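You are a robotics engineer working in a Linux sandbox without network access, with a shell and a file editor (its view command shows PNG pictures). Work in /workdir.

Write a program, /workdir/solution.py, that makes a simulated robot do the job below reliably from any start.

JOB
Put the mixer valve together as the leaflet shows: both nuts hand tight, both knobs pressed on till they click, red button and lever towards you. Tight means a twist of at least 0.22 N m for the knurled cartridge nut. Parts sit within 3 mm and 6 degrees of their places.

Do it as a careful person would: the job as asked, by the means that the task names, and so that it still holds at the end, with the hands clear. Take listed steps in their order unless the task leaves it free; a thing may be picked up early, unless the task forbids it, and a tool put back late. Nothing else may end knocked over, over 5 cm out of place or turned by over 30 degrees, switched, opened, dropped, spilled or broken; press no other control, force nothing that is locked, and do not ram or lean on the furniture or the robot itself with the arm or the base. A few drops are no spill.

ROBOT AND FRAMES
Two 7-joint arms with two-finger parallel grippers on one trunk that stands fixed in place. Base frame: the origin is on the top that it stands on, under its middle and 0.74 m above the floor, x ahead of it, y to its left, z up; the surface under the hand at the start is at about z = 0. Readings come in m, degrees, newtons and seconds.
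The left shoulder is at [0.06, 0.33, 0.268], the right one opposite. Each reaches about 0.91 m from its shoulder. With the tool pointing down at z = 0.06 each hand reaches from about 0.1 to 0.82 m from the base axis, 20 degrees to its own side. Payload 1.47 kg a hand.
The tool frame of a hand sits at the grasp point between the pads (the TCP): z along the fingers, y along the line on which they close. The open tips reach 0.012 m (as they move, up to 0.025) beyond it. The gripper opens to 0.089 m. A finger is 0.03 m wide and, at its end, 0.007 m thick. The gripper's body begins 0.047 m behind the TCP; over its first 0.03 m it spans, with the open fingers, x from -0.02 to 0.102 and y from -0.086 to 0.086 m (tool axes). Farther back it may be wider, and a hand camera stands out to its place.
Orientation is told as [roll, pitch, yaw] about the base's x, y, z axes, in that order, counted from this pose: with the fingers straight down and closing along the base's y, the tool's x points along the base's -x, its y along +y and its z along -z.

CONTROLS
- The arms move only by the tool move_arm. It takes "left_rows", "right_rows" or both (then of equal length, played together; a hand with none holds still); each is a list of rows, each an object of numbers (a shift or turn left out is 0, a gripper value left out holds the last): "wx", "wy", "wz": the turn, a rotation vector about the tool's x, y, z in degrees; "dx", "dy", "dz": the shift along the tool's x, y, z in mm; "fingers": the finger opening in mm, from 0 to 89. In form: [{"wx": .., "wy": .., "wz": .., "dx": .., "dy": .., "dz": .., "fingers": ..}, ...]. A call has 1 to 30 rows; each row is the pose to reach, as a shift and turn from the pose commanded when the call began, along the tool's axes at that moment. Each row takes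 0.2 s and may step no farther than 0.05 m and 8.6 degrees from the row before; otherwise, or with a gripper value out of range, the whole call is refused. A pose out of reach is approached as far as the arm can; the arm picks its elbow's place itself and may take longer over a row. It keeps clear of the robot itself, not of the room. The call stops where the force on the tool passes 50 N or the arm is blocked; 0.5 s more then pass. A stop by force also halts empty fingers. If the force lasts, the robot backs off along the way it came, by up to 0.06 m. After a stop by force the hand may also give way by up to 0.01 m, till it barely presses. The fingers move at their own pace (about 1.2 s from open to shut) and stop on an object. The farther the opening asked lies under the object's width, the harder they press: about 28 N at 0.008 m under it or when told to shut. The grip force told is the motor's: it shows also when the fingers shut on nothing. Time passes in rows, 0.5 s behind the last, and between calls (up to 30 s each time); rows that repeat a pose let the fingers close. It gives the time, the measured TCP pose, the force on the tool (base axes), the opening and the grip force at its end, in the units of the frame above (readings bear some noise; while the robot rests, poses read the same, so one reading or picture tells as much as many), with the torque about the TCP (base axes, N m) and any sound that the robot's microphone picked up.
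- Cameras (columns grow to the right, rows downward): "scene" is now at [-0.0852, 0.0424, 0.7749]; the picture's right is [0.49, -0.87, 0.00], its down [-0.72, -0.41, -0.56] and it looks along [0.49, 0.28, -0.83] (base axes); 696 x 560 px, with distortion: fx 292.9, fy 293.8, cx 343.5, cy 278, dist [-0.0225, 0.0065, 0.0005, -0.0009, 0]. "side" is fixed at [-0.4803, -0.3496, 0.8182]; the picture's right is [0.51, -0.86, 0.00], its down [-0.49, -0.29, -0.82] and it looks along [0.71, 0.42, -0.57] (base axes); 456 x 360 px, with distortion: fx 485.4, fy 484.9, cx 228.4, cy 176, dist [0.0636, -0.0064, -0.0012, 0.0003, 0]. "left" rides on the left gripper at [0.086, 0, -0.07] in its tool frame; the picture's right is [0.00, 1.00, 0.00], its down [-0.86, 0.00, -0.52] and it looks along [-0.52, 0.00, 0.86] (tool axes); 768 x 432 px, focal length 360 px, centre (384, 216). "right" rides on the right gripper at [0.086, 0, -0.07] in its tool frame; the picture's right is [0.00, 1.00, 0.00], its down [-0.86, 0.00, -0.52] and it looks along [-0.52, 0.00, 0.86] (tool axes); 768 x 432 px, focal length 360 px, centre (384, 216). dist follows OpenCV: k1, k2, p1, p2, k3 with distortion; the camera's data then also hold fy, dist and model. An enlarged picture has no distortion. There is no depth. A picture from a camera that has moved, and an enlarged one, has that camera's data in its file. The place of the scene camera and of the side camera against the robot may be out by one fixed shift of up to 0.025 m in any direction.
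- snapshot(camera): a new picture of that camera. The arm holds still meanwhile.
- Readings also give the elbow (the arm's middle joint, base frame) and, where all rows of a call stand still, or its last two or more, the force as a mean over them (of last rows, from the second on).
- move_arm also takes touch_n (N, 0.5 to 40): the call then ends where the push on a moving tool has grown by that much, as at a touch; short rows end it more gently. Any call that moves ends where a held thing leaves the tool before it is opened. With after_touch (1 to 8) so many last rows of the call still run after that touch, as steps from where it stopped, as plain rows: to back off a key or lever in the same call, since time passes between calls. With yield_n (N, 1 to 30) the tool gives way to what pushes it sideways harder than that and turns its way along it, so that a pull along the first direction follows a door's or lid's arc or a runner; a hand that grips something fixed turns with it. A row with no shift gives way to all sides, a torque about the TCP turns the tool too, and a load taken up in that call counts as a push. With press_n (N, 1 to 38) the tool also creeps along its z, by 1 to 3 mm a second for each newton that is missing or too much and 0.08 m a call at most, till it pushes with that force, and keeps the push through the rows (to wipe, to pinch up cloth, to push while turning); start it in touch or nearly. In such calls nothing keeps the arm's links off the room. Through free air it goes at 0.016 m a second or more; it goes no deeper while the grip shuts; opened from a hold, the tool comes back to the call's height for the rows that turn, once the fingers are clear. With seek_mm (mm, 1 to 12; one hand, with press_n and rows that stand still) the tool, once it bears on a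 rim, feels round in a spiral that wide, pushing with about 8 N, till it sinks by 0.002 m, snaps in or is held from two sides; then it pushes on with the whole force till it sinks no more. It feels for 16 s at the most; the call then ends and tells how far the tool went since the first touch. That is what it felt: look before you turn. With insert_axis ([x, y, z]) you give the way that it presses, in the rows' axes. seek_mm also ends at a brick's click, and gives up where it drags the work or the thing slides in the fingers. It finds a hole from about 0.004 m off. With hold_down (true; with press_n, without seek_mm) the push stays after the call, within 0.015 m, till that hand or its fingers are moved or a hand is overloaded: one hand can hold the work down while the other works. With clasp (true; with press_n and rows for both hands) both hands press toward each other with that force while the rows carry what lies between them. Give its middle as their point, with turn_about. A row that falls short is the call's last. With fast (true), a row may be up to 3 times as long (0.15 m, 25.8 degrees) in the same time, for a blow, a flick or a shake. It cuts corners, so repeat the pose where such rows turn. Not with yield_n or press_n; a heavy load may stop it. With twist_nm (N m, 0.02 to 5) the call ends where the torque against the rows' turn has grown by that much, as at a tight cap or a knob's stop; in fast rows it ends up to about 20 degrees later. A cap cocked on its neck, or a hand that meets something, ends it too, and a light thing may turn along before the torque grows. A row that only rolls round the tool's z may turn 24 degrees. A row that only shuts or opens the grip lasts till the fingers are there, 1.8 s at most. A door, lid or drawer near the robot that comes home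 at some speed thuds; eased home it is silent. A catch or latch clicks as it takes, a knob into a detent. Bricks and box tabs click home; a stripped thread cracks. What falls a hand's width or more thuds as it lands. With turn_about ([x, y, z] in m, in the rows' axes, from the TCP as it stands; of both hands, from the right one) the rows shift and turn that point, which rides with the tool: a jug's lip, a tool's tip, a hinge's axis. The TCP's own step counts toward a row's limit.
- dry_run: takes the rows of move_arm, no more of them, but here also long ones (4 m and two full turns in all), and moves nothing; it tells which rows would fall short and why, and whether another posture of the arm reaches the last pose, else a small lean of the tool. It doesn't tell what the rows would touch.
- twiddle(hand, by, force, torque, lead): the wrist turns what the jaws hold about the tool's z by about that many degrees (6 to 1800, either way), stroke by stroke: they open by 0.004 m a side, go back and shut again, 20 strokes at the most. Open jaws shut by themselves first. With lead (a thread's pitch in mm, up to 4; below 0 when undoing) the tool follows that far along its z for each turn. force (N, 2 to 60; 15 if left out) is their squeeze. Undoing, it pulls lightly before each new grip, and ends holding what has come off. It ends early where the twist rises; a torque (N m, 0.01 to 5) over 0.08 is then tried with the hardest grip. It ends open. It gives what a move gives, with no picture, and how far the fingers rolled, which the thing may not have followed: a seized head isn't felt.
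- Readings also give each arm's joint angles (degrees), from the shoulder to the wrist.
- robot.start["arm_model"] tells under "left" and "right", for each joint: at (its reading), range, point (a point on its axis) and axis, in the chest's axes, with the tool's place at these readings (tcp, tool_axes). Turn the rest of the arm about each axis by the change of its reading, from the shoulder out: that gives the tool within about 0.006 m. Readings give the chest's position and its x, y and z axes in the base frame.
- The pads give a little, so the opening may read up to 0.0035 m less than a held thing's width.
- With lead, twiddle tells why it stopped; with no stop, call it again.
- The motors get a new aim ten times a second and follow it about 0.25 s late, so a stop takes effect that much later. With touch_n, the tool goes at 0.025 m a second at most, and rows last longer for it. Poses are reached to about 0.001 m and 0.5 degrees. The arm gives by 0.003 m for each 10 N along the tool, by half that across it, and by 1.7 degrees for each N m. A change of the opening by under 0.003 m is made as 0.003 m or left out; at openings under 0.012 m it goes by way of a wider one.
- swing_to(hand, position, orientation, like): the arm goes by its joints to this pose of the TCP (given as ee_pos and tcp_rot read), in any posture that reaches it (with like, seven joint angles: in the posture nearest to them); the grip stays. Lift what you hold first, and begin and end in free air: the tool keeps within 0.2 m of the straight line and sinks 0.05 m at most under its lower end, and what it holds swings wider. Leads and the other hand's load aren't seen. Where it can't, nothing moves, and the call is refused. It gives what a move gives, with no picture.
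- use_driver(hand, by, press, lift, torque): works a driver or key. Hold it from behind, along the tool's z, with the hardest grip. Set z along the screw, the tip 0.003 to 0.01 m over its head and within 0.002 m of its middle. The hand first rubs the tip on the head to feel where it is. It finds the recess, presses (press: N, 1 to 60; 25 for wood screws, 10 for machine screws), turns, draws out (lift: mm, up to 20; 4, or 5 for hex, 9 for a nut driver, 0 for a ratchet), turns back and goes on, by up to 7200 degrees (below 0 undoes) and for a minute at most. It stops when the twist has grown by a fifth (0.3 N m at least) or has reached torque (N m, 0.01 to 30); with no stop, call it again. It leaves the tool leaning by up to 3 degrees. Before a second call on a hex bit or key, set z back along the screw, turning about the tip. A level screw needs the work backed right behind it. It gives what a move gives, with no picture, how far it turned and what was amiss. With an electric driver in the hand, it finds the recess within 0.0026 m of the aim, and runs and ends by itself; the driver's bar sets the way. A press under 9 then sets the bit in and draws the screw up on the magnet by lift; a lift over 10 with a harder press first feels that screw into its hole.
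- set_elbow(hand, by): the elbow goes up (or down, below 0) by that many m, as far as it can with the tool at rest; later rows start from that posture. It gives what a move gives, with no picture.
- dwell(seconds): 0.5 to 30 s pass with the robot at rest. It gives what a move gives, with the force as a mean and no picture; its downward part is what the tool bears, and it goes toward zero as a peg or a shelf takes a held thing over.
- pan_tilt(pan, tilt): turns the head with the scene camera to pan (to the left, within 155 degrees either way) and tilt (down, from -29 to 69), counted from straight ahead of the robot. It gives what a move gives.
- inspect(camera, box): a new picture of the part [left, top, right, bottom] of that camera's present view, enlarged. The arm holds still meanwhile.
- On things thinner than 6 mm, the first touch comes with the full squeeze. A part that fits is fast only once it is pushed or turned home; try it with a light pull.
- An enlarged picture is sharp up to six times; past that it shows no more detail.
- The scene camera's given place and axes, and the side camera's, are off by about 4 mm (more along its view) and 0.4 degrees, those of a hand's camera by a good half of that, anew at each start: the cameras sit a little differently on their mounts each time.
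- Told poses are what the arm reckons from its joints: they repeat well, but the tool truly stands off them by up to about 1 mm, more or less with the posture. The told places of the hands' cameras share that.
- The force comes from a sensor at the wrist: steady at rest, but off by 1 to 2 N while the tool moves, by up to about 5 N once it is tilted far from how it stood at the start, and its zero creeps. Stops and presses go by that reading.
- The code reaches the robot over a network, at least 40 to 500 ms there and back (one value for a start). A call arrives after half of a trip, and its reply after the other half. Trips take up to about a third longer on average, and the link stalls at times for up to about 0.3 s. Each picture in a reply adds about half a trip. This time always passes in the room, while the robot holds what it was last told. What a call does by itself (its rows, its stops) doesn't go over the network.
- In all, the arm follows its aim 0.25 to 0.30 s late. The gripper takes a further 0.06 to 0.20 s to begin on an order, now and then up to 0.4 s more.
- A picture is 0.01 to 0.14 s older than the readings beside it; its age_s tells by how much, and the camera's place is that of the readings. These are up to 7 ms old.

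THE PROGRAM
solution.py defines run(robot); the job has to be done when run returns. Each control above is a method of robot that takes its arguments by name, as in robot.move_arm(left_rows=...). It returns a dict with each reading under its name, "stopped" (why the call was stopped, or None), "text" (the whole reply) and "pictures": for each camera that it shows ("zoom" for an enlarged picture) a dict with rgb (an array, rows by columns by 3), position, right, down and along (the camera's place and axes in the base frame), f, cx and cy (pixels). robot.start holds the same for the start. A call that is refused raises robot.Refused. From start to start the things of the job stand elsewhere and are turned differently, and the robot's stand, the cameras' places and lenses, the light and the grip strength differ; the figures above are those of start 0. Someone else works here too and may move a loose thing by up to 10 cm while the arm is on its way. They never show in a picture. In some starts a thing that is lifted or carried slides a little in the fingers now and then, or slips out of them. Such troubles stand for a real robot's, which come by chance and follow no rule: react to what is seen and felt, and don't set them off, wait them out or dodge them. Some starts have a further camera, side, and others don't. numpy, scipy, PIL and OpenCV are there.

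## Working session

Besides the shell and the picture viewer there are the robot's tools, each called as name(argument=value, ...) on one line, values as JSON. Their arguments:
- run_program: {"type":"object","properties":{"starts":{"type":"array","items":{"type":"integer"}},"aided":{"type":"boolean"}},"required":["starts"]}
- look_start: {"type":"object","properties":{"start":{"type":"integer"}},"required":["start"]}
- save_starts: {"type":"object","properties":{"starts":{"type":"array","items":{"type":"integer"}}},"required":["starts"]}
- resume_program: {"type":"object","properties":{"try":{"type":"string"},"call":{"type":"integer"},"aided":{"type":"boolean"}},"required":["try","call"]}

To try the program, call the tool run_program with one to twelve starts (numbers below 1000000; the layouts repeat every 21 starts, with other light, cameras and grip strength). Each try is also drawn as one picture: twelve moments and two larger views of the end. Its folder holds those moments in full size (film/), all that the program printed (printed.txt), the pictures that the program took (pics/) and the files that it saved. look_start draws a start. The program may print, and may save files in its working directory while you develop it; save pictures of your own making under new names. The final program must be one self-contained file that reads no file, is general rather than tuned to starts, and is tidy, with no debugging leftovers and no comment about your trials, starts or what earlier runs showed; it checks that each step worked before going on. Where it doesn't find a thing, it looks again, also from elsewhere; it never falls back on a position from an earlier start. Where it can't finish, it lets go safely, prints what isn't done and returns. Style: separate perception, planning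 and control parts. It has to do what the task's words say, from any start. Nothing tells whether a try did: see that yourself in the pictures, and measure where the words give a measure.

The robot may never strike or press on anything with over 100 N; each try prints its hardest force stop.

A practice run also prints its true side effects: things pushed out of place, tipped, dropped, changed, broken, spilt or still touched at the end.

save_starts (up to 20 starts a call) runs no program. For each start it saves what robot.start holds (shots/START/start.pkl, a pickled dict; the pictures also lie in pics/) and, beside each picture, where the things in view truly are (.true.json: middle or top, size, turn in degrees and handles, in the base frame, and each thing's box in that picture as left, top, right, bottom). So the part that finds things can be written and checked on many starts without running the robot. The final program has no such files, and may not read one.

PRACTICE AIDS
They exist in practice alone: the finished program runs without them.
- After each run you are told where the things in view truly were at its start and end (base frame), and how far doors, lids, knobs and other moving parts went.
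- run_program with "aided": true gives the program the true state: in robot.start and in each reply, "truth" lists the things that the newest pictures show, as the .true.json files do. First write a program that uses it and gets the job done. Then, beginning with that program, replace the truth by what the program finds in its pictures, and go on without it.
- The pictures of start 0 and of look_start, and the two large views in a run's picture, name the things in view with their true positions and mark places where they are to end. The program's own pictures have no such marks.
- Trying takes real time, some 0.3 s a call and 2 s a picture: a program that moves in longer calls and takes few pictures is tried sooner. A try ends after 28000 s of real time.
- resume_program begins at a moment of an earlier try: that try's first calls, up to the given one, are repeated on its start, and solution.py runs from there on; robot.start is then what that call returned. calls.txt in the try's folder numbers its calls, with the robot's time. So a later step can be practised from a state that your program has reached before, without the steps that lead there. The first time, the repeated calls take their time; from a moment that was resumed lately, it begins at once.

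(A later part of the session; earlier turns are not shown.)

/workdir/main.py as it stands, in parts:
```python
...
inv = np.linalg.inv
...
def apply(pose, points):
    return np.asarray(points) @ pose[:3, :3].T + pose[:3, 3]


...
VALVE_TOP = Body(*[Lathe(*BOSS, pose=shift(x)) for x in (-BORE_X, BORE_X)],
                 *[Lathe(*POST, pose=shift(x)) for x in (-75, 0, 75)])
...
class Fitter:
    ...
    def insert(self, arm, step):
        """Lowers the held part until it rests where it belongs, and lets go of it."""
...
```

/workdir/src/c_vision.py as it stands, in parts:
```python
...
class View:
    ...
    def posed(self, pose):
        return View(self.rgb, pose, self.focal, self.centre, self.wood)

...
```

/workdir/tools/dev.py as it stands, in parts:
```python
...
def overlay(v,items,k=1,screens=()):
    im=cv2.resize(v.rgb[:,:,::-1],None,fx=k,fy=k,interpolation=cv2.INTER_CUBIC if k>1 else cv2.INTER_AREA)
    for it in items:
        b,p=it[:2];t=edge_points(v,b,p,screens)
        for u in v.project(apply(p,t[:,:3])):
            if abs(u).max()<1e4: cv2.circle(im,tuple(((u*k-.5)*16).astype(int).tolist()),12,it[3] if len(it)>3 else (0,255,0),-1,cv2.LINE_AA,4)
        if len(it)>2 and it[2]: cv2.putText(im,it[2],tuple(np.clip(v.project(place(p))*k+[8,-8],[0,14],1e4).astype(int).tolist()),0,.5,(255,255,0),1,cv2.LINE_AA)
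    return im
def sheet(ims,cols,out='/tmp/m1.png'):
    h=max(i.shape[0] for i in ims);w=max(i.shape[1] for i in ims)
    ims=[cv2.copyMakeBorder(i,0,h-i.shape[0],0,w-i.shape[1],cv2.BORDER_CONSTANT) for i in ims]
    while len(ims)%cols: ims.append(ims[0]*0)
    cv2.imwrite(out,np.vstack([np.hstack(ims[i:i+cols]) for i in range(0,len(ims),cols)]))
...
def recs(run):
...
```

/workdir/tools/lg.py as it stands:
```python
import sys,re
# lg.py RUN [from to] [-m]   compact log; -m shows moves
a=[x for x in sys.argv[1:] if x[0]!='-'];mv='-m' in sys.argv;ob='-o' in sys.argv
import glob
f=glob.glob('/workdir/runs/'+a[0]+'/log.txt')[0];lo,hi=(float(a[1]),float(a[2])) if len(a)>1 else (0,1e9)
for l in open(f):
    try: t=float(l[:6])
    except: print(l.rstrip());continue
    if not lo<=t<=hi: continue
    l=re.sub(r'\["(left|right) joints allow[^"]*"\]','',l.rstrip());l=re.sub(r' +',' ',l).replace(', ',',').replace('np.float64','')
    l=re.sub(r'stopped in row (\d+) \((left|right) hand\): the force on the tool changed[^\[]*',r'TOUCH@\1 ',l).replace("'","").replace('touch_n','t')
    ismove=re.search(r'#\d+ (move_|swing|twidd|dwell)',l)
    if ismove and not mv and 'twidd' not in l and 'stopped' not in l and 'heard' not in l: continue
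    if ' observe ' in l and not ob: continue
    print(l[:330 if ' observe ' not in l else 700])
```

run_program(starts=[200,201,202,203,204,205,206,207,208,209,210,211])

```text
start 200: the program ran to its end; ended at 605 s after 263 calls; force stops 0; side effects: none; picture: runs/028_start200/film.png
truly, at the start (base frame, m): white thermostatic cartridge middle [0.189, 0.02, 0.031], turned -81.0 degrees; chrome sleeve middle [0.276, 0.407, 0.023], turned -114.0 degrees; blue flow cartridge middle [0.308, 0.537, 0.031], turned 115.0 degrees; chrome sleeve middle [0.419, -0.165, 0.023], turned -4.0 degrees; red stop ring middle [0.205, 0.345, 0.005], turned 80.0 degrees; chrome face plate middle [0.255, 0.17, 0.017], turned -90.0 degrees; knurled cartridge nut middle [0.385, 0.453, 0.008], turned 77.0 degrees; temperature knob middle [0.156, 0.208, 0.015], turned -80.0 degrees; knurled cartridge nut middle [0.21, -0.104, 0.008], turned -135.0 degrees; lever knob middle [0.421, 0.004, 0.015], turned -1.0 degrees; leaflet middle [0.624, 0.215, 0.133], turned -96.0 degrees
truly, at the end (base frame, m): white thermostatic cartridge middle [0.38, 0.222, 0.079], turned -82.0 degrees; chrome sleeve middle [0.38, 0.139, 0.071], turned -52.0 degrees; blue flow cartridge middle [0.38, 0.138, 0.079], turned 39.0 degrees; chrome sleeve middle [0.38, 0.223, 0.071], turned 27.0 degrees; red stop ring middle [0.38, 0.222, 0.086], turned 64.0 degrees; chrome face plate middle [0.38, 0.182, 0.073], turned -90.0 degrees; knurled cartridge nut middle [0.38, 0.222, 0.074], turned 90.0 degrees; temperature knob middle [0.377, 0.222, 0.109], turned -92.0 degrees; knurled cartridge nut middle [0.38, 0.138, 0.074], turned -137.0 degrees; lever knob middle [0.366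, 0.138, 0.109], turned -92.0 degrees
 447 down The mixer valve is assembled.
t 604.9 real 1067 cpu 37

start 201: the program ran to its end; ended at 725 s after 255 calls; force stops 0; side effects: none; picture: runs/028_start201/film.png
truly, at the start (base frame, m): white thermostatic cartridge middle [0.254, 0.044, 0.031], turned -48.0 degrees; chrome sleeve middle [0.667, 0.29, 0.023], turned -113.0 degrees; blue flow cartridge middle [0.578, 0.293, 0.031], turned 7.0 degrees; chrome sleeve middle [0.152, 0.034, 0.023], turned 68.0 degrees; red stop ring middle [0.291, 0.329, 0.005], turned 140.0 degrees; chrome face plate middle [0.24, 0.222, 0.012], turned -45.0 degrees; knurled cartridge nut middle [0.413, 0.317, 0.008], turned 173.0 degrees; temperature knob middle [0.568, 0.388, 0.015], turned -42.0 degrees; knurled cartridge nut middle [0.261, -0.058, 0.008], turned -113.0 degrees; lever knob middle [0.208, 0.128, 0.015], turned 45.0 degrees; leaflet middle [0.55, 0.006, 0.133], turned -130.0 degrees
truly, at the end (base frame, m): white thermostatic cartridge middle [0.426, 0.171, 0.079], turned -64.0 degrees; chrome sleeve middle [0.366, 0.112, 0.071], turned -83.0 degrees; blue flow cartridge middle [0.366, 0.111, 0.079], turned -23.0 degrees; chrome sleeve middle [0.426, 0.172, 0.071], turned 53.0 degrees; red stop ring middle [0.426, 0.171, 0.086], turned 125.0 degrees; chrome face plate middle [0.396, 0.142, 0.073], turned -135.0 degrees; knurled cartridge nut middle [0.366, 0.112, 0.074], turned 80.0 degrees; temperature knob middle [0.424, 0.173, 0.109], turned -135.0 degrees; knurled cartridge nut middle [0.426, 0.171, 0.074], turned -100.0 degrees; lever knob middle [0.356, 0.121, 0.109], turned -134.0 degrees
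sThe mixer valve is assembled.
t 724.5 real 1166 cpu 28

start 202: the program ran to its end; ended at 886 s after 388 calls; force stops 0; side effects: none; picture: runs/028_start202/film.png
truly, at the start (base frame, m): white thermostatic cartridge middle [0.14, 0.138, 0.031], turned 130.0 degrees; chrome sleeve middle [0.364, 0.333, 0.023], turned 178.0 degrees; blue flow cartridge middle [0.481, 0.141, 0.031], turned -172.0 degrees; chrome sleeve middle [0.14, -0.033, 0.023], turned -65.0 degrees; red stop ring middle [0.217, 0.152, 0.005], turned 56.0 degrees; chrome face plate middle [0.29, 0.446, 0.005], turned -162.0 degrees; knurled cartridge nut middle [0.165, 0.27, 0.008], turned 87.0 degrees; temperature knob middle [0.523, 0.376, 0.015], turned 116.0 degrees; knurled cartridge nut middle [0.09, 0.089, 0.008], turned -110.0 degrees; lever knob middle [0.229, 0.006, 0.015], turned 93.0 degrees; leaflet middle [0.486, -0.048, 0.133], turned -136.0 degrees
truly, at the end (base frame, m): white thermostatic cartridge middle [0.355, 0.171, 0.079], turned 115.0 degrees; chrome sleeve middle [0.355, 0.172, 0.071], turned -123.0 degrees; blue flow cartridge middle [0.296, 0.112, 0.079], turned -156.0 degrees; chrome sleeve middle [0.296, 0.112, 0.071], turned -26.0 degrees; red stop ring middle [0.355, 0.171, 0.086], turned 43.0 degrees; chrome face plate middle [0.326, 0.142, 0.073], turned -135.0 degrees; knurled cartridge nut middle [0.296, 0.112, 0.074], turned 10.0 degrees; temperature knob middle [0.353, 0.173, 0.109], turned -135.0 degrees; knurled cartridge nut middle [0.355, 0.171, 0.074], turned -154.0 degrees; lever knob middle [0.286, 0.121, 0.109], turned -134.0 degrees; leaflet middle [0.486, -0.048, 0.133], turned -136.0 degrees
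 150 down 169 travel Slipped('the cartridge nut slipped from the fingers')
s 376 down  412 down sss742 travel Slipped('the face plate slipped from the fingers')
ssThe mixer valve is assembled.
t 886.2 real 1719 cpu 71

start 203: the program ran to its end; ended at 854 s after 332 calls; force stops 0; side effects: none; picture: runs/028_start203/film.png
truly, at the start (base frame, m): white thermostatic cartridge middle [0.481, 0.094, 0.031], turned -130.0 degrees; chrome sleeve middle [0.604, 0.45, 0.023], turned -109.0 degrees; blue flow cartridge middle [0.44, 0.307, 0.031], turned -90.0 degrees; chrome sleeve middle [0.106, 0.018, 0.023], turned -138.0 degrees; red stop ring middle [0.351, 0.331, 0.005], turned 127.0 degrees; chrome face plate middle [0.205, 0.174, 0.011], turned -71.0 degrees; knurled cartridge nut middle [0.466, 0.355, 0.008], turned 37.0 degrees; temperature knob middle [0.515, 0.274, 0.015], turned -68.0 degrees; knurled cartridge nut middle [0.173, -0.177, 0.008], turned -129.0 degrees; lever knob middle [0.329, -0.061, 0.015], turned -16.0 degrees; leaflet middle [0.566, -0.055, 0.133], turned -131.0 degrees
truly, at the end (base frame, m): white thermostatic cartridge middle [0.426, 0.171, 0.079], turned -115.0 degrees; chrome sleeve middle [0.367, 0.112, 0.071], turned -139.0 degrees; blue flow cartridge middle [0.367, 0.112, 0.079], turned -120.0 degrees; chrome sleeve middle [0.426, 0.171, 0.071], turned -32.0 degrees; red stop ring middle [0.426, 0.171, 0.086], turned 173.0 degrees; chrome face plate middle [0.309, 0.176, 0.011], turned 46.0 degrees; knurled cartridge nut middle [0.366, 0.112, 0.074], turned -37.0 degrees; temperature knob middle [0.515, 0.274, 0.015], turned -68.0 degrees; knurled cartridge nut middle [0.426,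 0.171, 0.074], turned -61.0 degrees; lever knob middle [0.329, -0.061, 0.015], turned -16.0 degrees
243 travel Slipped('the cartridge nut slipped from the fingers')
s269 fit Slipped('the cartridge nut slipped from the fingers')
s534 travel Slipped('the face plate slipped from the fingers')
s547 fit Setback("the face plate can't be reached")
s566 fit Setback("the face plate can't be reached")
s585 fit Setback("the face plate can't be reached")
s611 fit Setback("the face plate can't be reached")
sssss674 travel Setback('there is no free way')
696 fit Setback("the face plate can't be reached")
s712 fit Setback("the face plate can't be reached")
s730 fit Setback("the face plate can't be reached")
sss771 fit Setback("the face plate can't be reached")
s812 fit Setback("the face plate can't be reached")
s842 fit Setback("the face plate can't be reached")
842 carry_out GiveUp(Setback("the face plate can't be reached"))
Stopped: the face plate can't be reached. Not done: face plate, temperature knob, lever knob.
t 854.3 real 1569 cpu 232

start 204: the program ran to its end; ended at 752 s after 350 calls; force stops 0; side effects: none; picture: runs/028_start204/film.png
truly, at the start (base frame, m): white thermostatic cartridge middle [0.223, 0.081, 0.031], turned 157.0 degrees; chrome sleeve middle [0.52, 0.345, 0.023], turned -179.0 degrees; blue flow cartridge middle [0.315, 0.339, 0.031], turned 67.0 degrees; chrome sleeve middle [0.343, -0.031, 0.023], turned -7.0 degrees; chrome face plate middle [0.212, 0.34, 0.013], turned 138.0 degrees; knurled cartridge nut middle [0.559, 0.215, 0.008], turned 6.0 degrees; temperature knob middle [0.692, 0.288, 0.015], turned 140.0 degrees; knurled cartridge nut middle [0.207, 0.208, 0.008], turned -10.0 degrees; lever knob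 middle [0.232, -0.019, 0.015], turned -85.0 degrees; leaflet middle [0.545, -0.061, 0.133], turned -138.0 degrees
truly, at the end (base frame, m): white thermostatic cartridge middle [0.426, 0.171, 0.079], turned 142.0 degrees; chrome sleeve middle [0.367, 0.111, 0.071], turned 76.0 degrees; blue flow cartridge middle [0.366, 0.112, 0.079], turned 52.0 degrees; chrome sleeve middle [0.426, 0.171, 0.071], turned 10.0 degrees; chrome face plate middle [0.396, 0.141, 0.073], turned -135.0 degrees; knurled cartridge nut middle [0.366, 0.112, 0.074], turned -30.0 degrees; temperature knob middle [0.424, 0.173, 0.109], turned -134.0 degrees; knurled cartridge nut middle [0.426, 0.171, 0.074], turned 24.0 degrees; lever knob middle [0.357, 0.121, 0.109], turned -134.0 degrees
268 fit Setback('the fingers missed the cartridge nut')
ssssss428 travel Setback('there is no free way')
ssssss 526 down sThe mixer valve is assembled.
t 752.3 real 1443 cpu 91

start 205: the program ran to its end; ended at 670 s after 314 calls; force stops 0; side effects: none; picture: runs/028_start205/film.png
truly, at the start (base frame, m): white thermostatic cartridge middle [0.34, -0.021, 0.031], turned -137.0 degrees; chrome sleeve middle [0.341, 0.213, 0.023], turned -15.0 degrees; blue flow cartridge middle [0.503, 0.147, 0.031], turned -65.0 degrees; chrome sleeve middle [0.336, -0.144, 0.023], turned 64.0 degrees; red stop ring middle [0.64, 0.299, 0.005], turned -101.0 degrees; chrome face plate middle [0.372, 0.349, 0.005], turned 162.0 degrees; knurled cartridge nut middle [0.498, 0.28, 0.008], turned 178.0 degrees; temperature knob middle [0.582, 0.34, 0.015], turned -10.0 degrees; knurled cartridge nut middle [0.239, 0.107, 0.008], turned 118.0 degrees; lever knob middle [0.222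, 0.001, 0.015], turned 76.0 degrees; leaflet middle [0.624, 0.012, 0.133], turned -132.0 degrees
truly, at the end (base frame, m): 
415 fit Slipped('the sleeve slipped from the fingers')
s 453 down s556 fit Slipped('the face plate slipped from the fingers')
sThe mixer valve is assembled.
t 669.7 real 1186 cpu 52

start 206: the program ran to its end; ended at 2011 s after 840 calls; force stops 2, the hardest at 50 N; side effects: none; picture: runs/028_start206/film.png
truly, at the start (base frame, m): white thermostatic cartridge middle [0.108, -0.136, 0.031], turned 18.0 degrees; chrome sleeve middle [0.42, 0.292, 0.023], turned 45.0 degrees; blue flow cartridge middle [0.37, 0.265, 0.031], turned -76.0 degrees; chrome sleeve middle [0.3, 0.003, 0.023], turned 144.0 degrees; red stop ring middle [0.441, 0.143, 0.005], turned 122.0 degrees; chrome face plate middle [0.173, 0.197, 0.012], turned 53.0 degrees; knurled cartridge nut middle [0.108, -0.037, 0.008], turned 179.0 degrees; temperature knob middle [0.531, 0.276, 0.015], turned -90.0 degrees; knurled cartridge nut middle [0.222, -0.204, 0.008], turned 175.0 degrees; lever knob middle [-0.042, 0.087, 0.015], turned -38.0 degrees; leaflet middle [0.486, -0.051, 0.133], turned -127.0 degrees
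truly, at the end (base frame, m): white thermostatic cartridge middle [0.284, 0.1, 0.079], turned 140.0 degrees; chrome sleeve middle [0.42, 0.348, 0.023], turned 69.0 degrees; blue flow cartridge middle [0.225, 0.041, 0.079], turned -29.0 degrees; chrome sleeve middle [0.3, 0.003, 0.023], turned 144.0 degrees; red stop ring middle [0.284, 0.101, 0.086], turned 123.0 degrees; chrome face plate middle [0.173, 0.197, 0.012], turned 53.0 degrees; knurled cartridge nut middle [0.284, 0.1, 0.074], turned 150.0 degrees; temperature knob middle [0.531, 0.276, 0.015], turned -90.0 degrees; knurled cartridge nut middle [0.225, 0.041, 0.074], turned -137.0 degrees; lever knob middle [-0.042, 0.087, 0.015], turned -38.0 degrees; leaflet middle [0.486, -0.051, 0.133], turned -127.0 degrees
sss136 insert Setback("the white cartridge doesn't go on")
 136 down 222 insert Setback("the white cartridge doesn't go on")
 222 down 339 insert Setback("the blue cartridge doesn't go on")
 339 down  465 down 532 insert Slipped('the cartridge nut slipped from the fingers')
796 fit Setback("the cartridge nut isn't home")
849 fit Setback("the nut doesn't run down")
876 fit Setback("the cartridge nut isn't home")
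926 fit Setback("the nut doesn't run down")
1068 insert Setback("the sleeve doesn't go on")
 1068 down 1152 insert Setback("the sleeve doesn't go on")
 1152 down 1230 insert Setback("the sleeve doesn't go on")
 1230 down 1315 insert Setback("the sleeve doesn't go on")
 1315 down 1412 insert Setback("the sleeve doesn't go on")
 1412 down 1492 insert Setback("the sleeve doesn't go on")
 1492 down 1580 insert Setback("the sleeve doesn't go on")
 1580 down 1665 insert Setback("the sleeve doesn't go on")
 1665 down 1748 insert Setback("the sleeve doesn't go on")
 1748 down 1830 insert Setback("the sleeve doesn't go on")
 1830 down 1915 insert Setback("the sleeve doesn't go on")
 1915 down 1996 insert Setback("the sleeve doesn't go on")
1996 carry_out GiveUp(Setback("the sleeve doesn't go on"))
Stopped: the sleeve doesn't go on. Not done: sleeve on the hot side, sleeve on the cold side, face plate, temperature knob, lever knob.
 1996 down t 2011.1 real 4454 cpu 131

start 207: the program ran to its end; ended at 704 s after 310 calls; force stops 0; side effects: none; picture: runs/028_start207/film.png
truly, at the start (base frame, m): white thermostatic cartridge middle [0.261, 0.185, 0.031], turned 0.0 degrees; chrome sleeve middle [0.535, 0.351, 0.023], turned 122.0 degrees; blue flow cartridge middle [0.323, 0.031, 0.031], turned 159.0 degrees; chrome sleeve middle [0.078, 0.208, 0.023], turned 70.0 degrees; red stop ring middle [0.236, 0.297, 0.005], turned 130.0 degrees; chrome face plate middle [0.388, 0.339, 0.005], turned -23.0 degrees; knurled cartridge nut middle [0.62, 0.335, 0.008], turned 80.0 degrees; temperature knob middle [0.444, 0.138, 0.015], turned 167.0 degrees; knurled cartridge nut middle [0.107, -0.146, 0.008], turned 53.0 degrees; lever knob middle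 [0.127, -0.014, 0.015], turned 114.0 degrees; leaflet middle [0.498, -0.058, 0.133], turned -141.0 degrees
truly, at the end (base frame, m): white thermostatic cartridge middle [0.355, 0.171, 0.079], turned -15.0 degrees; chrome sleeve middle [0.296, 0.112, 0.071], turned 93.0 degrees; blue flow cartridge middle [0.295, 0.112, 0.079], turned 159.0 degrees; chrome sleeve middle [0.355, 0.171, 0.071], turned -65.0 degrees; red stop ring middle [0.355, 0.171, 0.086], turned 115.0 degrees; chrome face plate middle [0.326, 0.141, 0.073], turned -135.0 degrees; knurled cartridge nut middle [0.296, 0.112, 0.074], turned 1.0 degrees; temperature knob middle [0.353, 0.173, 0.109], turned -136.0 degrees; knurled cartridge nut middle [0.355, 0.171, 0.074], turned 109.0 degrees; lever knob middle [0.286, 0.121, 0.109], turned -134.0 degrees; leaflet middle [0.498, -0.058, 0.133], turned -141.0 degrees
 408 down 608 fit Setback('the fingers missed the lever knob')
s 637 down The mixer valve is assembled.
t 704.4 real 1313 cpu 58

start 208: the program ran to its end; ended at 628 s after 254 calls; force stops 0; side effects: none; picture: runs/028_start208/film.png
truly, at the start (base frame, m): white thermostatic cartridge middle [0.339, 0.179, 0.031], turned 165.0 degrees; chrome sleeve middle [0.538, 0.277, 0.023], turned 38.0 degrees; blue flow cartridge middle [0.47, 0.113, 0.031], turned -160.0 degrees; chrome sleeve middle [0.119, 0.012, 0.023], turned 55.0 degrees; red stop ring middle [0.453, 0.332, 0.005], turned -180.0 degrees; chrome face plate middle [0.204, 0.068, 0.005], turned 116.0 degrees; knurled cartridge nut middle [0.616, 0.367, 0.008], turned -36.0 degrees; temperature knob middle [0.395, 0.374, 0.015], turned -147.0 degrees; knurled cartridge nut middle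 [0.209, 0.239, 0.008], turned -133.0 degrees; lever knob middle [0.289, -0.16, 0.015], turned -122.0 degrees; leaflet middle [0.634, 0.038, 0.133], turned -133.0 degrees
truly, at the end (base frame, m): white thermostatic cartridge middle [0.426, 0.171, 0.079], turned 165.0 degrees; chrome sleeve middle [0.366, 0.112, 0.071], turned -8.0 degrees; blue flow cartridge middle [0.367, 0.111, 0.079], turned -160.0 degrees; chrome sleeve middle [0.425, 0.172, 0.071], turned 56.0 degrees; red stop ring middle [0.426, 0.171, 0.086], turned -180.0 degrees; chrome face plate middle [0.396, 0.142, 0.073], turned -135.0 degrees; knurled cartridge nut middle [0.366, 0.112, 0.074], turned -129.0 degrees; temperature knob middle [0.424, 0.173, 0.109], turned -135.0 degrees; knurled cartridge nut middle [0.426, 0.171, 0.074], turned -91.0 degrees; lever knob middle [0.357, 0.121, 0.109], turned -135.0 degrees
ssThe mixer valve is assembled.
t 628.4 real 1087 cpu 30

start 209: the program ran to its end; ended at 669 s after 275 calls; force stops 0; side effects: none; picture: runs/028_start209/film.png
truly, at the start (base frame, m): white thermostatic cartridge middle [0.266, 0.052, 0.031], turned -79.0 degrees; chrome sleeve middle [0.464, 0.346, 0.023], turned 42.0 degrees; blue flow cartridge middle [0.542, 0.142, 0.031], turned 47.0 degrees; chrome sleeve middle [0.41, 0.028, 0.023], turned 155.0 degrees; red stop ring middle [0.337, 0.191, 0.005], turned 76.0 degrees; chrome face plate middle [0.258, 0.277, 0.011], turned 86.0 degrees; knurled cartridge nut middle [0.624, 0.402, 0.008], turned 47.0 degrees; temperature knob middle [0.515, 0.436, 0.015], turned -38.0 degrees; knurled cartridge nut middle [0.301, -0.041, 0.008], turned -14.0 degrees; lever knob middle [0.129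, 0.121, 0.015], turned 33.0 degrees; leaflet middle [0.565, -0.043, 0.133], turned -141.0 degrees
truly, at the end (base frame, m): white thermostatic cartridge middle [0.426, 0.171, 0.079], turned -94.0 degrees; chrome sleeve middle [0.366, 0.112, 0.071], turned 12.0 degrees; blue flow cartridge middle [0.366, 0.112, 0.079], turned 49.0 degrees; chrome sleeve middle [0.426, 0.171, 0.071], turned 171.0 degrees; red stop ring middle [0.426, 0.171, 0.086], turned 60.0 degrees; chrome face plate middle [0.396, 0.142, 0.073], turned -135.0 degrees; knurled cartridge nut middle [0.366, 0.112, 0.074], turned -33.0 degrees; temperature knob middle [0.424, 0.173, 0.109], turned -135.0 degrees; knurled cartridge nut middle [0.426, 0.171, 0.074], turned 12.0 degrees; lever knob middle [0.357, 0.121, 0.109], turned -136.0 degrees
89 fit Slipped('the blue cartridge slipped from the fingers')
s547 fit Slipped('the temperature knob slipped from the fingers')
sThe mixer valve is assembled.
t 668.6 real 1129 cpu 62

start 210: the program ran to its end; ended at 784 s after 318 calls; force stops 0; side effects: none; picture: runs/028_start210/film.png
truly, at the start (base frame, m): white thermostatic cartridge middle [0.178, -0.085, 0.031], turned 144.0 degrees; chrome sleeve middle [0.485, 0.102, 0.023], turned -135.0 degrees; blue flow cartridge middle [0.705, 0.399, 0.031], turned 117.0 degrees; chrome sleeve middle [0.241, -0.106, 0.023], turned -159.0 degrees; red stop ring middle [0.605, 0.391, 0.005], turned -111.0 degrees; chrome face plate middle [0.355, 0.444, 0.005], turned -26.0 degrees; knurled cartridge nut middle [0.545, 0.307, 0.008], turned -95.0 degrees; temperature knob middle [0.51, 0.475, 0.015], turned 154.0 degrees; knurled cartridge nut middle [0.134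, 0.019, 0.008], turned 37.0 degrees; lever knob middle [0.237, 0.354, 0.015], turned -168.0 degrees; leaflet middle [0.563, -0.05, 0.133], turned -127.0 degrees
truly, at the end (base frame, m): white thermostatic cartridge middle [0.426, 0.171, 0.079], turned -156.0 degrees; chrome sleeve middle [0.366, 0.111, 0.071], turned -90.0 degrees; blue flow cartridge middle [0.367, 0.112, 0.079], turned 102.0 degrees; chrome sleeve middle [0.426, 0.171, 0.071], turned -84.0 degrees; red stop ring middle [0.426, 0.171, 0.086], turned -156.0 degrees; chrome face plate middle [0.396, 0.141, 0.073], turned -135.0 degrees; knurled cartridge nut middle [0.426, 0.171, 0.074], turned -173.0 degrees; temperature knob middle [0.424, 0.173, 0.109], turned -135.0 degrees; knurled cartridge nut middle [0.366, 0.112, 0.074], turned 6.0 degrees; lever knob middle [0.357, 0.121, 0.109], turned -134.0 degrees
ssss308 fit Setback('the fingers missed the cartridge nut')
sss657 travel Setback('there is no free way')
672 travel Setback('there is no free way')
 711 down The mixer valve is assembled.
t 783.7 real 1427 cpu 92

start 211: the program ran to its end; ended at 828 s after 351 calls; force stops 0; side effects: none; picture: runs/028_start211/film.png
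truly, at the start (base frame, m): white thermostatic cartridge middle [0.469, -0.523, 0.031], turned 147.0 degrees; chrome sleeve middle [0.166, -0.073, 0.023], turned -110.0 degrees; blue flow cartridge middle [0.034, -0.072, 0.031], turned -73.0 degrees; chrome sleeve middle [0.656, -0.38, 0.023], turned 143.0 degrees; red stop ring middle [0.321, 0.199, 0.005], turned -31.0 degrees; chrome face plate middle [0.205, -0.367, 0.005], turned -151.0 degrees; knurled cartridge nut middle [0.337, -0.039, 0.008], turned 8.0 degrees; temperature knob middle [0.092, -0.152, 0.015], turned 144.0 degrees; knurled cartridge nut middle [0.361, -0.348, 0.008], turned -97.0 degrees; lever knob middle [0.531, -0.339, 0.015], turned -75.0 degrees; leaflet middle [0.523, 0.001, 0.133], turned -49.0 degrees
truly, at the end (base frame, m): white thermostatic cartridge middle [0.324, -0.14, 0.079], turned 110.0 degrees; chrome sleeve middle [0.384, -0.199, 0.071], turned -154.0 degrees; chrome sleeve middle [0.324, -0.14, 0.071], turned 172.0 degrees; red stop ring middle [0.324, -0.14, 0.086], turned -91.0 degrees; chrome face plate middle [0.354, -0.17, 0.073], turned -45.0 degrees; knurled cartridge nut middle [0.383, -0.199, 0.074], turned 53.0 degrees; temperature knob middle [0.322, -0.142, 0.109], turned -43.0 degrees; knurled cartridge nut middle [0.324, -0.14, 0.074], turned -81.0 degrees; lever knob middle [0.374, -0.209, 0.109], turned -44.0 degrees
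58 fit Slipped('the white cartridge slipped from the fingers')
sss139 fit Setback('the fingers missed the white cartridge')
 163 down  248 down 282 fit Slipped('the blue cartridge slipped from the fingers')
sThe mixer valve is assembled.
t 827.6 real 1467 cpu 97
```

```bash
cd /workdir; python3 tools/lg.py 028_start206 0 140 -m | grep -v " fallen " | cut -c1-215 | grep -v "plan_\|swing" | head -60
```

```text
 0.0 #9 valve 0.69 [270.5,68.0,0.0,-0.0,-0.0,-134.5] wood [0.27 0.39 5. ]
 0.0 #9 leaflet 0.76 [513.3,-59.6,0.0,-0.0,-0.0,-125.3]
 0.0 #9 wall [-3.4,430.1,0.0,0.0,0.0,-3.0]
 6.0 #11 valve closely 0.46 [256.3,69.8,0.0,-0.0,-0.0,-134.3] wood [0.26 0.39 5.08]
 13.1 #16 mount error [ 0.68 -0.41 0.43 -0.01 0. -0.01] valve [ 254.66 70.55 0. -0. -0. -134.4 ] [0.65,0.48,0.58]
 13.1 #16 mount vs nominal left [-0.59 -0.5 0.96 0.05 0.09 0.02]
 17.4 #19 valve closely 0.65 [257.8,68.2,-0.0,-0.0,-0.0,-135.0] wood [0.21 0.35 5.21]
 24.7 #24 mount error [ 0.92 -1.9 -4. -0.01 0.03 0. ] valve [ 254.48 70.07 -0. -0. -0. -135.12] [0.73,0.72,0.56]
 24.7 #24 mount vs nominal right [ 1.89 -1.85 -4.09 -0.03 0.11 0.01]
 27.2 #34 scene shift [-14.8,2.7,-6.8]
 27.2 #34 leaflet 0.71 [488.8,-55.5,-0.0,-0.0,-0.0,-126.3]
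 27.2 #34 === STEP white cartridge into the hot bore
 37.4 #47 scene shift [-14.5,2.6,-7.4]
 37.4 #47 leaflet 0.71 [488.8,-55.5,-0.0,-0.0,-0.0,-126.3]
 51.6 #51 move_ l (1,{fingers: 31.1}) -> [233.4,229.9,630.3] [0.1,-0.1,-164.4] q [27,-17,1,56,1,140,45] F [0.2,-0.3,0.0] Mz -0.01 w 30.8
 57.6 #56 refind white cartridge 0.69 [110.5,-135.8,0.0] y0.0 t0.0 was white cartridge 0.67 [110.4,-135.2,0.0] y0.0 t0.0
 60.3 #57 move_ l (1,{fingers: 31.1}) -> [107.0,-135.4,143.6] [-0.1,0.0,135.0] q [81,6,4,125,0,50,40] F [0.1,-0.3,0.0] Mz -0.01 w 30.8
 62.7 #58 move_ l (2,{dx: 2.7,dy: -2.1,dz: 44.6,wx: -0.1}) {t: 4.0} -> [110.1,-135.7,99.3] [-0.2,-0.1,135.0] q [80,10,4,127,-1,43,40] F [0.3,-0.1,0.2] Mz 0.0 w 30.8
 65.8 #59 move_ l (12,{dx: 0.4,dz: 45.3,wx: -0.2,wy: 0.1}) {t: 4.0} -> [110.2,-136.5,54.0] [0.1,0.3,135.0] q [80,16,4,129,-2,35,40] F [0.3,-0.2,0.1] Mz -0.01 w 30.8
 67.1 #60 move_ l (1,{fingers: 0.0}) -> [110.2,-136.6,54.4] [0.1,0.3,135.0] q [80,16,4,129,-2,35,40] F [0.4,0.0,0.2] Mz -0.01 w 18.1
 69.0 #61 move_ l (6,{dx: 0.1,dy: -0.6,dz: -89.6,wx: 0.1,wy: -0.3}) -> [111.2,-134.9,143.4] [0.3,-0.3,135.0] q [78,6,5,125,0,50,39] F [0.2,-0.1,-0.7] Mz -0.02 w 18.1
 71.5 #63 in hand 0.1s white cartridge 0.62 change [-3.17 -0.88 4.99] [0.35 4.04 0.02] hold [-3.82 -0.94 59.39]
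 73.2 #64 move_ l (2,{dx: 7.7,dy: -0.1,dz: 7.7,wx: -0.5,wy: -3.7,wz: -0.1}) -> [292.4,100.4,181.7] [0.7,-3.5,-179.1] q [44,-23,-1,147,3,58,42] F [0.1,-0.2,-0.8] Mz 0.0 w 18.1
 76.6 #65 move_ l (10,{dx: 2.2,dy: -0.4,dz: 46.6,wx: 0.3,wy: -0.2}) {t: 4.0} -> [291.2,100.9,135.0] [0.7,-3.5,-179.2] q [44,-19,0,152,4,49,42] F [0.2,-0.3,-0.8] Mz 0.0 w 18.1
 80.5 #66 move_ l (21,{dx: 3.1,dy: 0.2,dz: 41.7,wx: 0.3,wy: -0.2}) {t: 14} -> [289.5,100.7,109.1] [0.1,-4.0,-179.3] q [44,-15,0,153,4,44,41] F [-3.8,0.1,1.6] Mz -0.01 w 18.1 TOUCH@16 
 82.8 #67 move_ l (8,{dx: -5.9,dy: 0.1,dz: -84.8}) -> [291.5,101.2,194.3] [0.1,-4.0,-179.2] q [42,-24,0,145,3,61,42] F [0.1,-0.3,-0.8] Mz -0.01 w 18.1
 82.8 #68 in hand 0.1s white cartridge 0.68 change [ 5.49 0.06 -9.74] [-0.53 -3.42 0. ] hold [ 1.68 -0.88 49.65]
 84.5 #69 move_ l (3,{dx: -7.3,dy: 1.5,dz: 22.2,wx: 0.2,wy: 3.7,wz: -0.1}) -> [282.5,99.0,172.9] [0.2,0.1,-179.2] q [43,-26,3,151,2,54,45] F [0.0,-0.1,-0.7] Mz 0.0 w 18.1
 87.5 #70 move_ l (10,{dx: 0.1,dy: -0.7,dz: 47.2,wx: 0.3,wy: -0.4}) {t: 4.0} -> [282.8,99.8,128.1] [-0.1,-0.5,-179.3] q [42,-20,4,155,2,46,45] F [0.0,0.1,0.5] Mz -0.01 w 18.1 TOUCH@10 
 95.3 #71 move_ l (3,{}) {press_n: 8,seek_mm: 3} -> [282.6,99.3,114.9] [-1.1,0.2,-179.2] q [42,-18,5,156,1,43,46] F [0.9,-0.2,0.6] Mz -0.01 w 18.1 stopped in row 3 (left hand): it sank and bears again,or is held fro
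 98.4 #72 move_ l (16,{dx: -0.1,dy: 0.6,dz: 30.9}) {t: 14} -> [285.0,99.9,101.9] [-1.0,0.5,-178.9] q [41,-16,5,156,1,40,47] F [2.8,0.4,0.3] Mz 0.0 w 17.6 TOUCH@12 
 100.5 #73 move_ l (7,{dx: 0.7,dy: -1.4,dz: -82.9}) -> [282.7,99.2,184.5] [-1.0,0.1,-179.3] q [41,-26,5,149,2,58,45] F [0.3,-0.3,-0.9] Mz -0.01 w 17.6
 100.5 #74 in hand 0.1s white cartridge 0.72 change [ 1.76 -0.08 -1.02] [ 0.16 2.35 -0. ] hold [ 3.43 -0.97 48.62]
 101.9 #75 move_ l (2,{dx: 0.2,dy: -0.2,dz: 12.8,wx: -1.1,wy: -2.8}) -> [283.4,99.4,172.4] [0.2,-2.4,-179.3] q [41,-24,3,150,4,56,43] F [0.1,-0.3,-0.6] Mz 0.0 w 17.6
 104.8 #76 move_ l (10,{dx: 1.5,dy: -0.4,dz: 47.6,wx: 0.1,wy: -0.3}) {t: 4.0} -> [283.4,99.8,127.3] [0.1,-2.5,-179.2] q [41,-19,4,154,4,47,42] F [-0.1,-0.3,0.2] Mz -0.01 w 17.6 TOUCH@10 
 116.0 #77 move_ l (3,{}) {press_n: 8,seek_mm: 4} -> [287.2,100.8,101.5] [0.4,-1.2,-178.9] q [40,-16,5,156,4,40,43] F [0.3,-0.7,0.6] Mz 0.0 w 17.6 stopped in row 3 (left hand): it sank and bears again,or is held fro
 117.6 #78 move_ l (10,{dx: 0.4,dy: -0.1,dz: 18.3}) {t: 14} -> [287.2,100.7,101.5] [0.4,-1.3,-178.9] q [40,-16,5,156,4,40,43] F [-0.1,0.0,0.9] Mz -0.01 w 17.6 TOUCH@5 
 119.7 #79 move_ l (7,{dx: -1.9,dy: 0.6,dz: -82.4}) -> [287.0,101.3,183.6] [0.4,-1.3,-178.9] q [39,-26,5,149,4,57,43] F [0.0,-0.4,-0.8] Mz -0.01 w 17.6
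 119.7 #80 in hand 0.1s white cartridge 0.68 change [-1.94 -0.11 -0.27] [ 0.18 -3.5 0. ] hold [ 1.49 -1.08 48.35]
 121.1 #81 move_ l (2,{dx: -4.9,dy: 1.5,dz: 12.4,wx: 0.1,wy: 2.1}) -> [282.3,99.2,171.0] [0.2,0.9,-178.9] q [40,-26,7,152,3,54,45] F [-0.3,-0.8,-0.5] Mz 0.0 w 17.6
 124.0 #82 move_ l (10,{dx: -1.2,dy: -0.6,dz: 46.7,wx: -0.1,wy: -0.1}) {t: 4.0} -> [282.2,99.6,127.1] [0.2,0.9,-178.8] q [39,-21,7,156,3,44,45] F [-0.3,0.0,0.6] Mz -0.01 w 17.6 TOUCH@10 
 132.2 #83 move_ l (3,{}) {press_n: 8,seek_mm: 5} -> [285.2,100.1,100.9] [0.2,1.9,-179.4] q [38,-17,8,158,2,38,45] F [-0.3,-0.3,0.7] Mz 0.0 w 17.6 stopped in row 3 (left hand): it sank and bears again,or is held fro
 133.8 #84 move_ l (10,{dx: -0.6,dy: -0.1,dz: 18.2}) {t: 14} -> [285.5,100.0,100.9] [0.2,1.8,-179.3] q [38,-17,8,158,2,38,45] F [-0.3,0.1,0.8] Mz 0.0 w 17.6 TOUCH@4 
 135.9 #85 move_ l (7,{dx: 2.6,dy: 0.3,dz: -82.5}) -> [284.6,100.1,183.6] [0.2,1.9,-179.3] q [38,-28,8,151,3,55,44] F [0.4,-0.4,-0.5] Mz 0.0 w 17.6
 135.9 #85 EXC in insert Setback("the white cartridge doesnt go on")
 135.9 #86 in hand 0.1s white cartridge 0.69 change [-0.28 -0.13 -0.28] [ 0.23 -0.61 0. ] hold [ 1.21 -1.2 48.07]
 139.3 #88 in hand 0.1s white cartridge 0.87 change [ 0.11 -0.05 -0.25] [ 0.05 -0.2 -0. ] hold [ 1.32 -1.25 47.82]
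```

View /workdir/runs/028_start206/film.png

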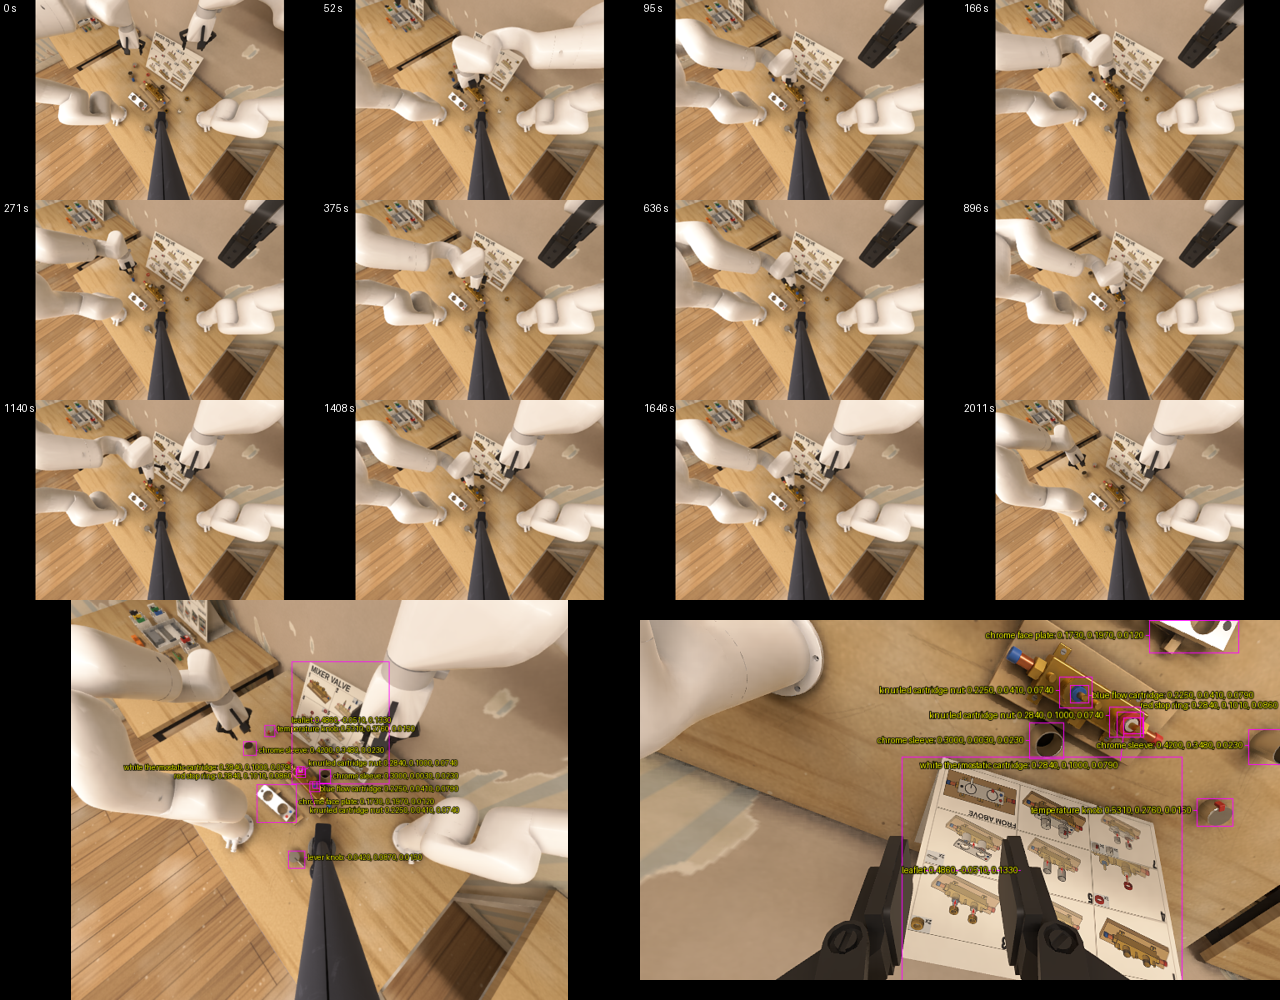

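```bash
cd /workdir; cat > /tmp/q8.py <<'EOF'
import sys;sys.path.insert(0,'/workdir/tools')
from dev import *
R=[r for r in recs('028_start206') if r['tag']=='cal'];ims=[]
for r in R:
    v=r['view'];v=v.posed(v.pose@r['error']);print(r['hand'],apply(inv(r['valve']),v.eye),v.wood,r['file'][-16:])
    ims.append(overlay(v,[(VALVE_TOP,r['valve'])],.75))
sheet(ims,3)
EOF
python3 /tmp/q8.py; for r in runs/028_* runs/024_*; do grep -h "mount error" $r/log.txt | sed 's/.*\] \[/[/' | tr '\n' ' '; done; echo; grep -n -A32 "^def fit_edges" src/c_vision.py
```

```text
left [ 81.08 -32.12 223.42] [0.26 0.39 5.08] ics/013_zoom.png
left [  2.04 113.52 223.22] [0.26 0.39 5.08] ics/015_zoom.png
left [-107.45  -10.13  224.07] [0.26 0.39 5.08] ics/018_zoom.png
right [ 64.55 -83.15 226.62] [0.21 0.35 5.21] ics/022_zoom.png
right [-100.35  -32.11  227.58] [0.21 0.35 5.21] ics/025_zoom.png
right [  3.63 103.86 227.74] [0.21 0.35 5.21] ics/027_zoom.png
[0.72, 0.76, 0.75] [0.76, 0.75, 0.75] [0.73, 0.72, 0.71] [0.77, 0.72, 0.69] [0.74, 0.73, 0.72] [0.68, 0.65, 0.6] [0.69, 0.62, 0.73] [0.77, 0.76, 0.69] [0.77, 0.73, 0.73] [0.66, 0.66, 0.65] [0.76, 0.71, 0.7] [0.79, 0.72, 0.7] [0.65, 0.48, 0.58] [0.73, 0.72, 0.56] [0.73, 0.65, 0.71] [0.76, 0.78, 0.7] [0.77, 0.65, 0.69] [0.76, 0.74, 0.71] [0.7, 0.69, 0.72] [0.79, 0.71, 0.74] [0.74, 0.68, 0.68] [0.76, 0.75, 0.68] [0.76, 0.71, 0.72] [0.76, 0.72, 0.72] [0.73, 0.73, 0.72] [0.79, 0.76, 0.69] [0.74, 0.71, 0.72] [0.76, 0.75, 0.71] [0.75, 0.73, 0.69] [0.79, 0.77, 0.73] [0.7, 0.72, 0.73] [0.79, 0.75, 0.72] [0.74, 0.74, 0.72] [0.76, 0.71, 0.73] [0.71, 0.75, 0.77] [0.75, 0.77, 0.76] 
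179:def fit_edges(views, body, placement, sigma, screens=(), windows=(2.0, 1.2, 0.7, 0.45, 0.45), start=0.0):
180-    """The parameters that lay the body's edges on those in the pictures.
181-
182-    placement(x, view) gives the poses of the camera and of the body; sigma tells how far each
183-    parameter may stray from zero; windows are the search widths in mm, round by round.
184-    """
185-    sigma = np.asarray(sigma, float)
186-    x = np.zeros(len(sigma)) + start
187-    free = np.flatnonzero(sigma)
188-    tables = []
189-    for view in views:
190-        camera, pose = placement(x, view)
191-        tables.append(edge_points(view.posed(camera), body, pose, screens))
192-
193-    def in_camera(x, view):
194-        camera, pose = placement(x, view)
195-        return inv(camera) @ pose
196-
197-    for window in windows:
198-        slopes, gaps, weights, scales = [], [], [], []
199-        for view, table in zip(views, tables):
200-            seen = in_camera(x, view)
201-            pixels, normals = edge_normals(view, seen, table)
202-            inside = view.covers(pixels, 4)
203-            if inside.sum() < 8:
204-                continue
205-            points, pixels, normals = table[inside, :3], pixels[inside], normals[inside]
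206-            width = max(1.5, window * view.focal / np.median(apply(seen, points)[:, 2]))
207-            gap, strength = nearest_edges(view, pixels, normals, width)
208-            moved = [view.pixels(apply(in_camera(x + 0.01 * np.eye(len(x))[k], view), points)) for k in free]
209-            slopes.append(np.column_stack([((m - pixels) * normals).sum(1) / 0.01 for m in moved]))
210-            gaps.append(gap)
211-            weights.append(ramp(strength, 0.008, 0.04) * min(1, 60 / len(gap)))
```

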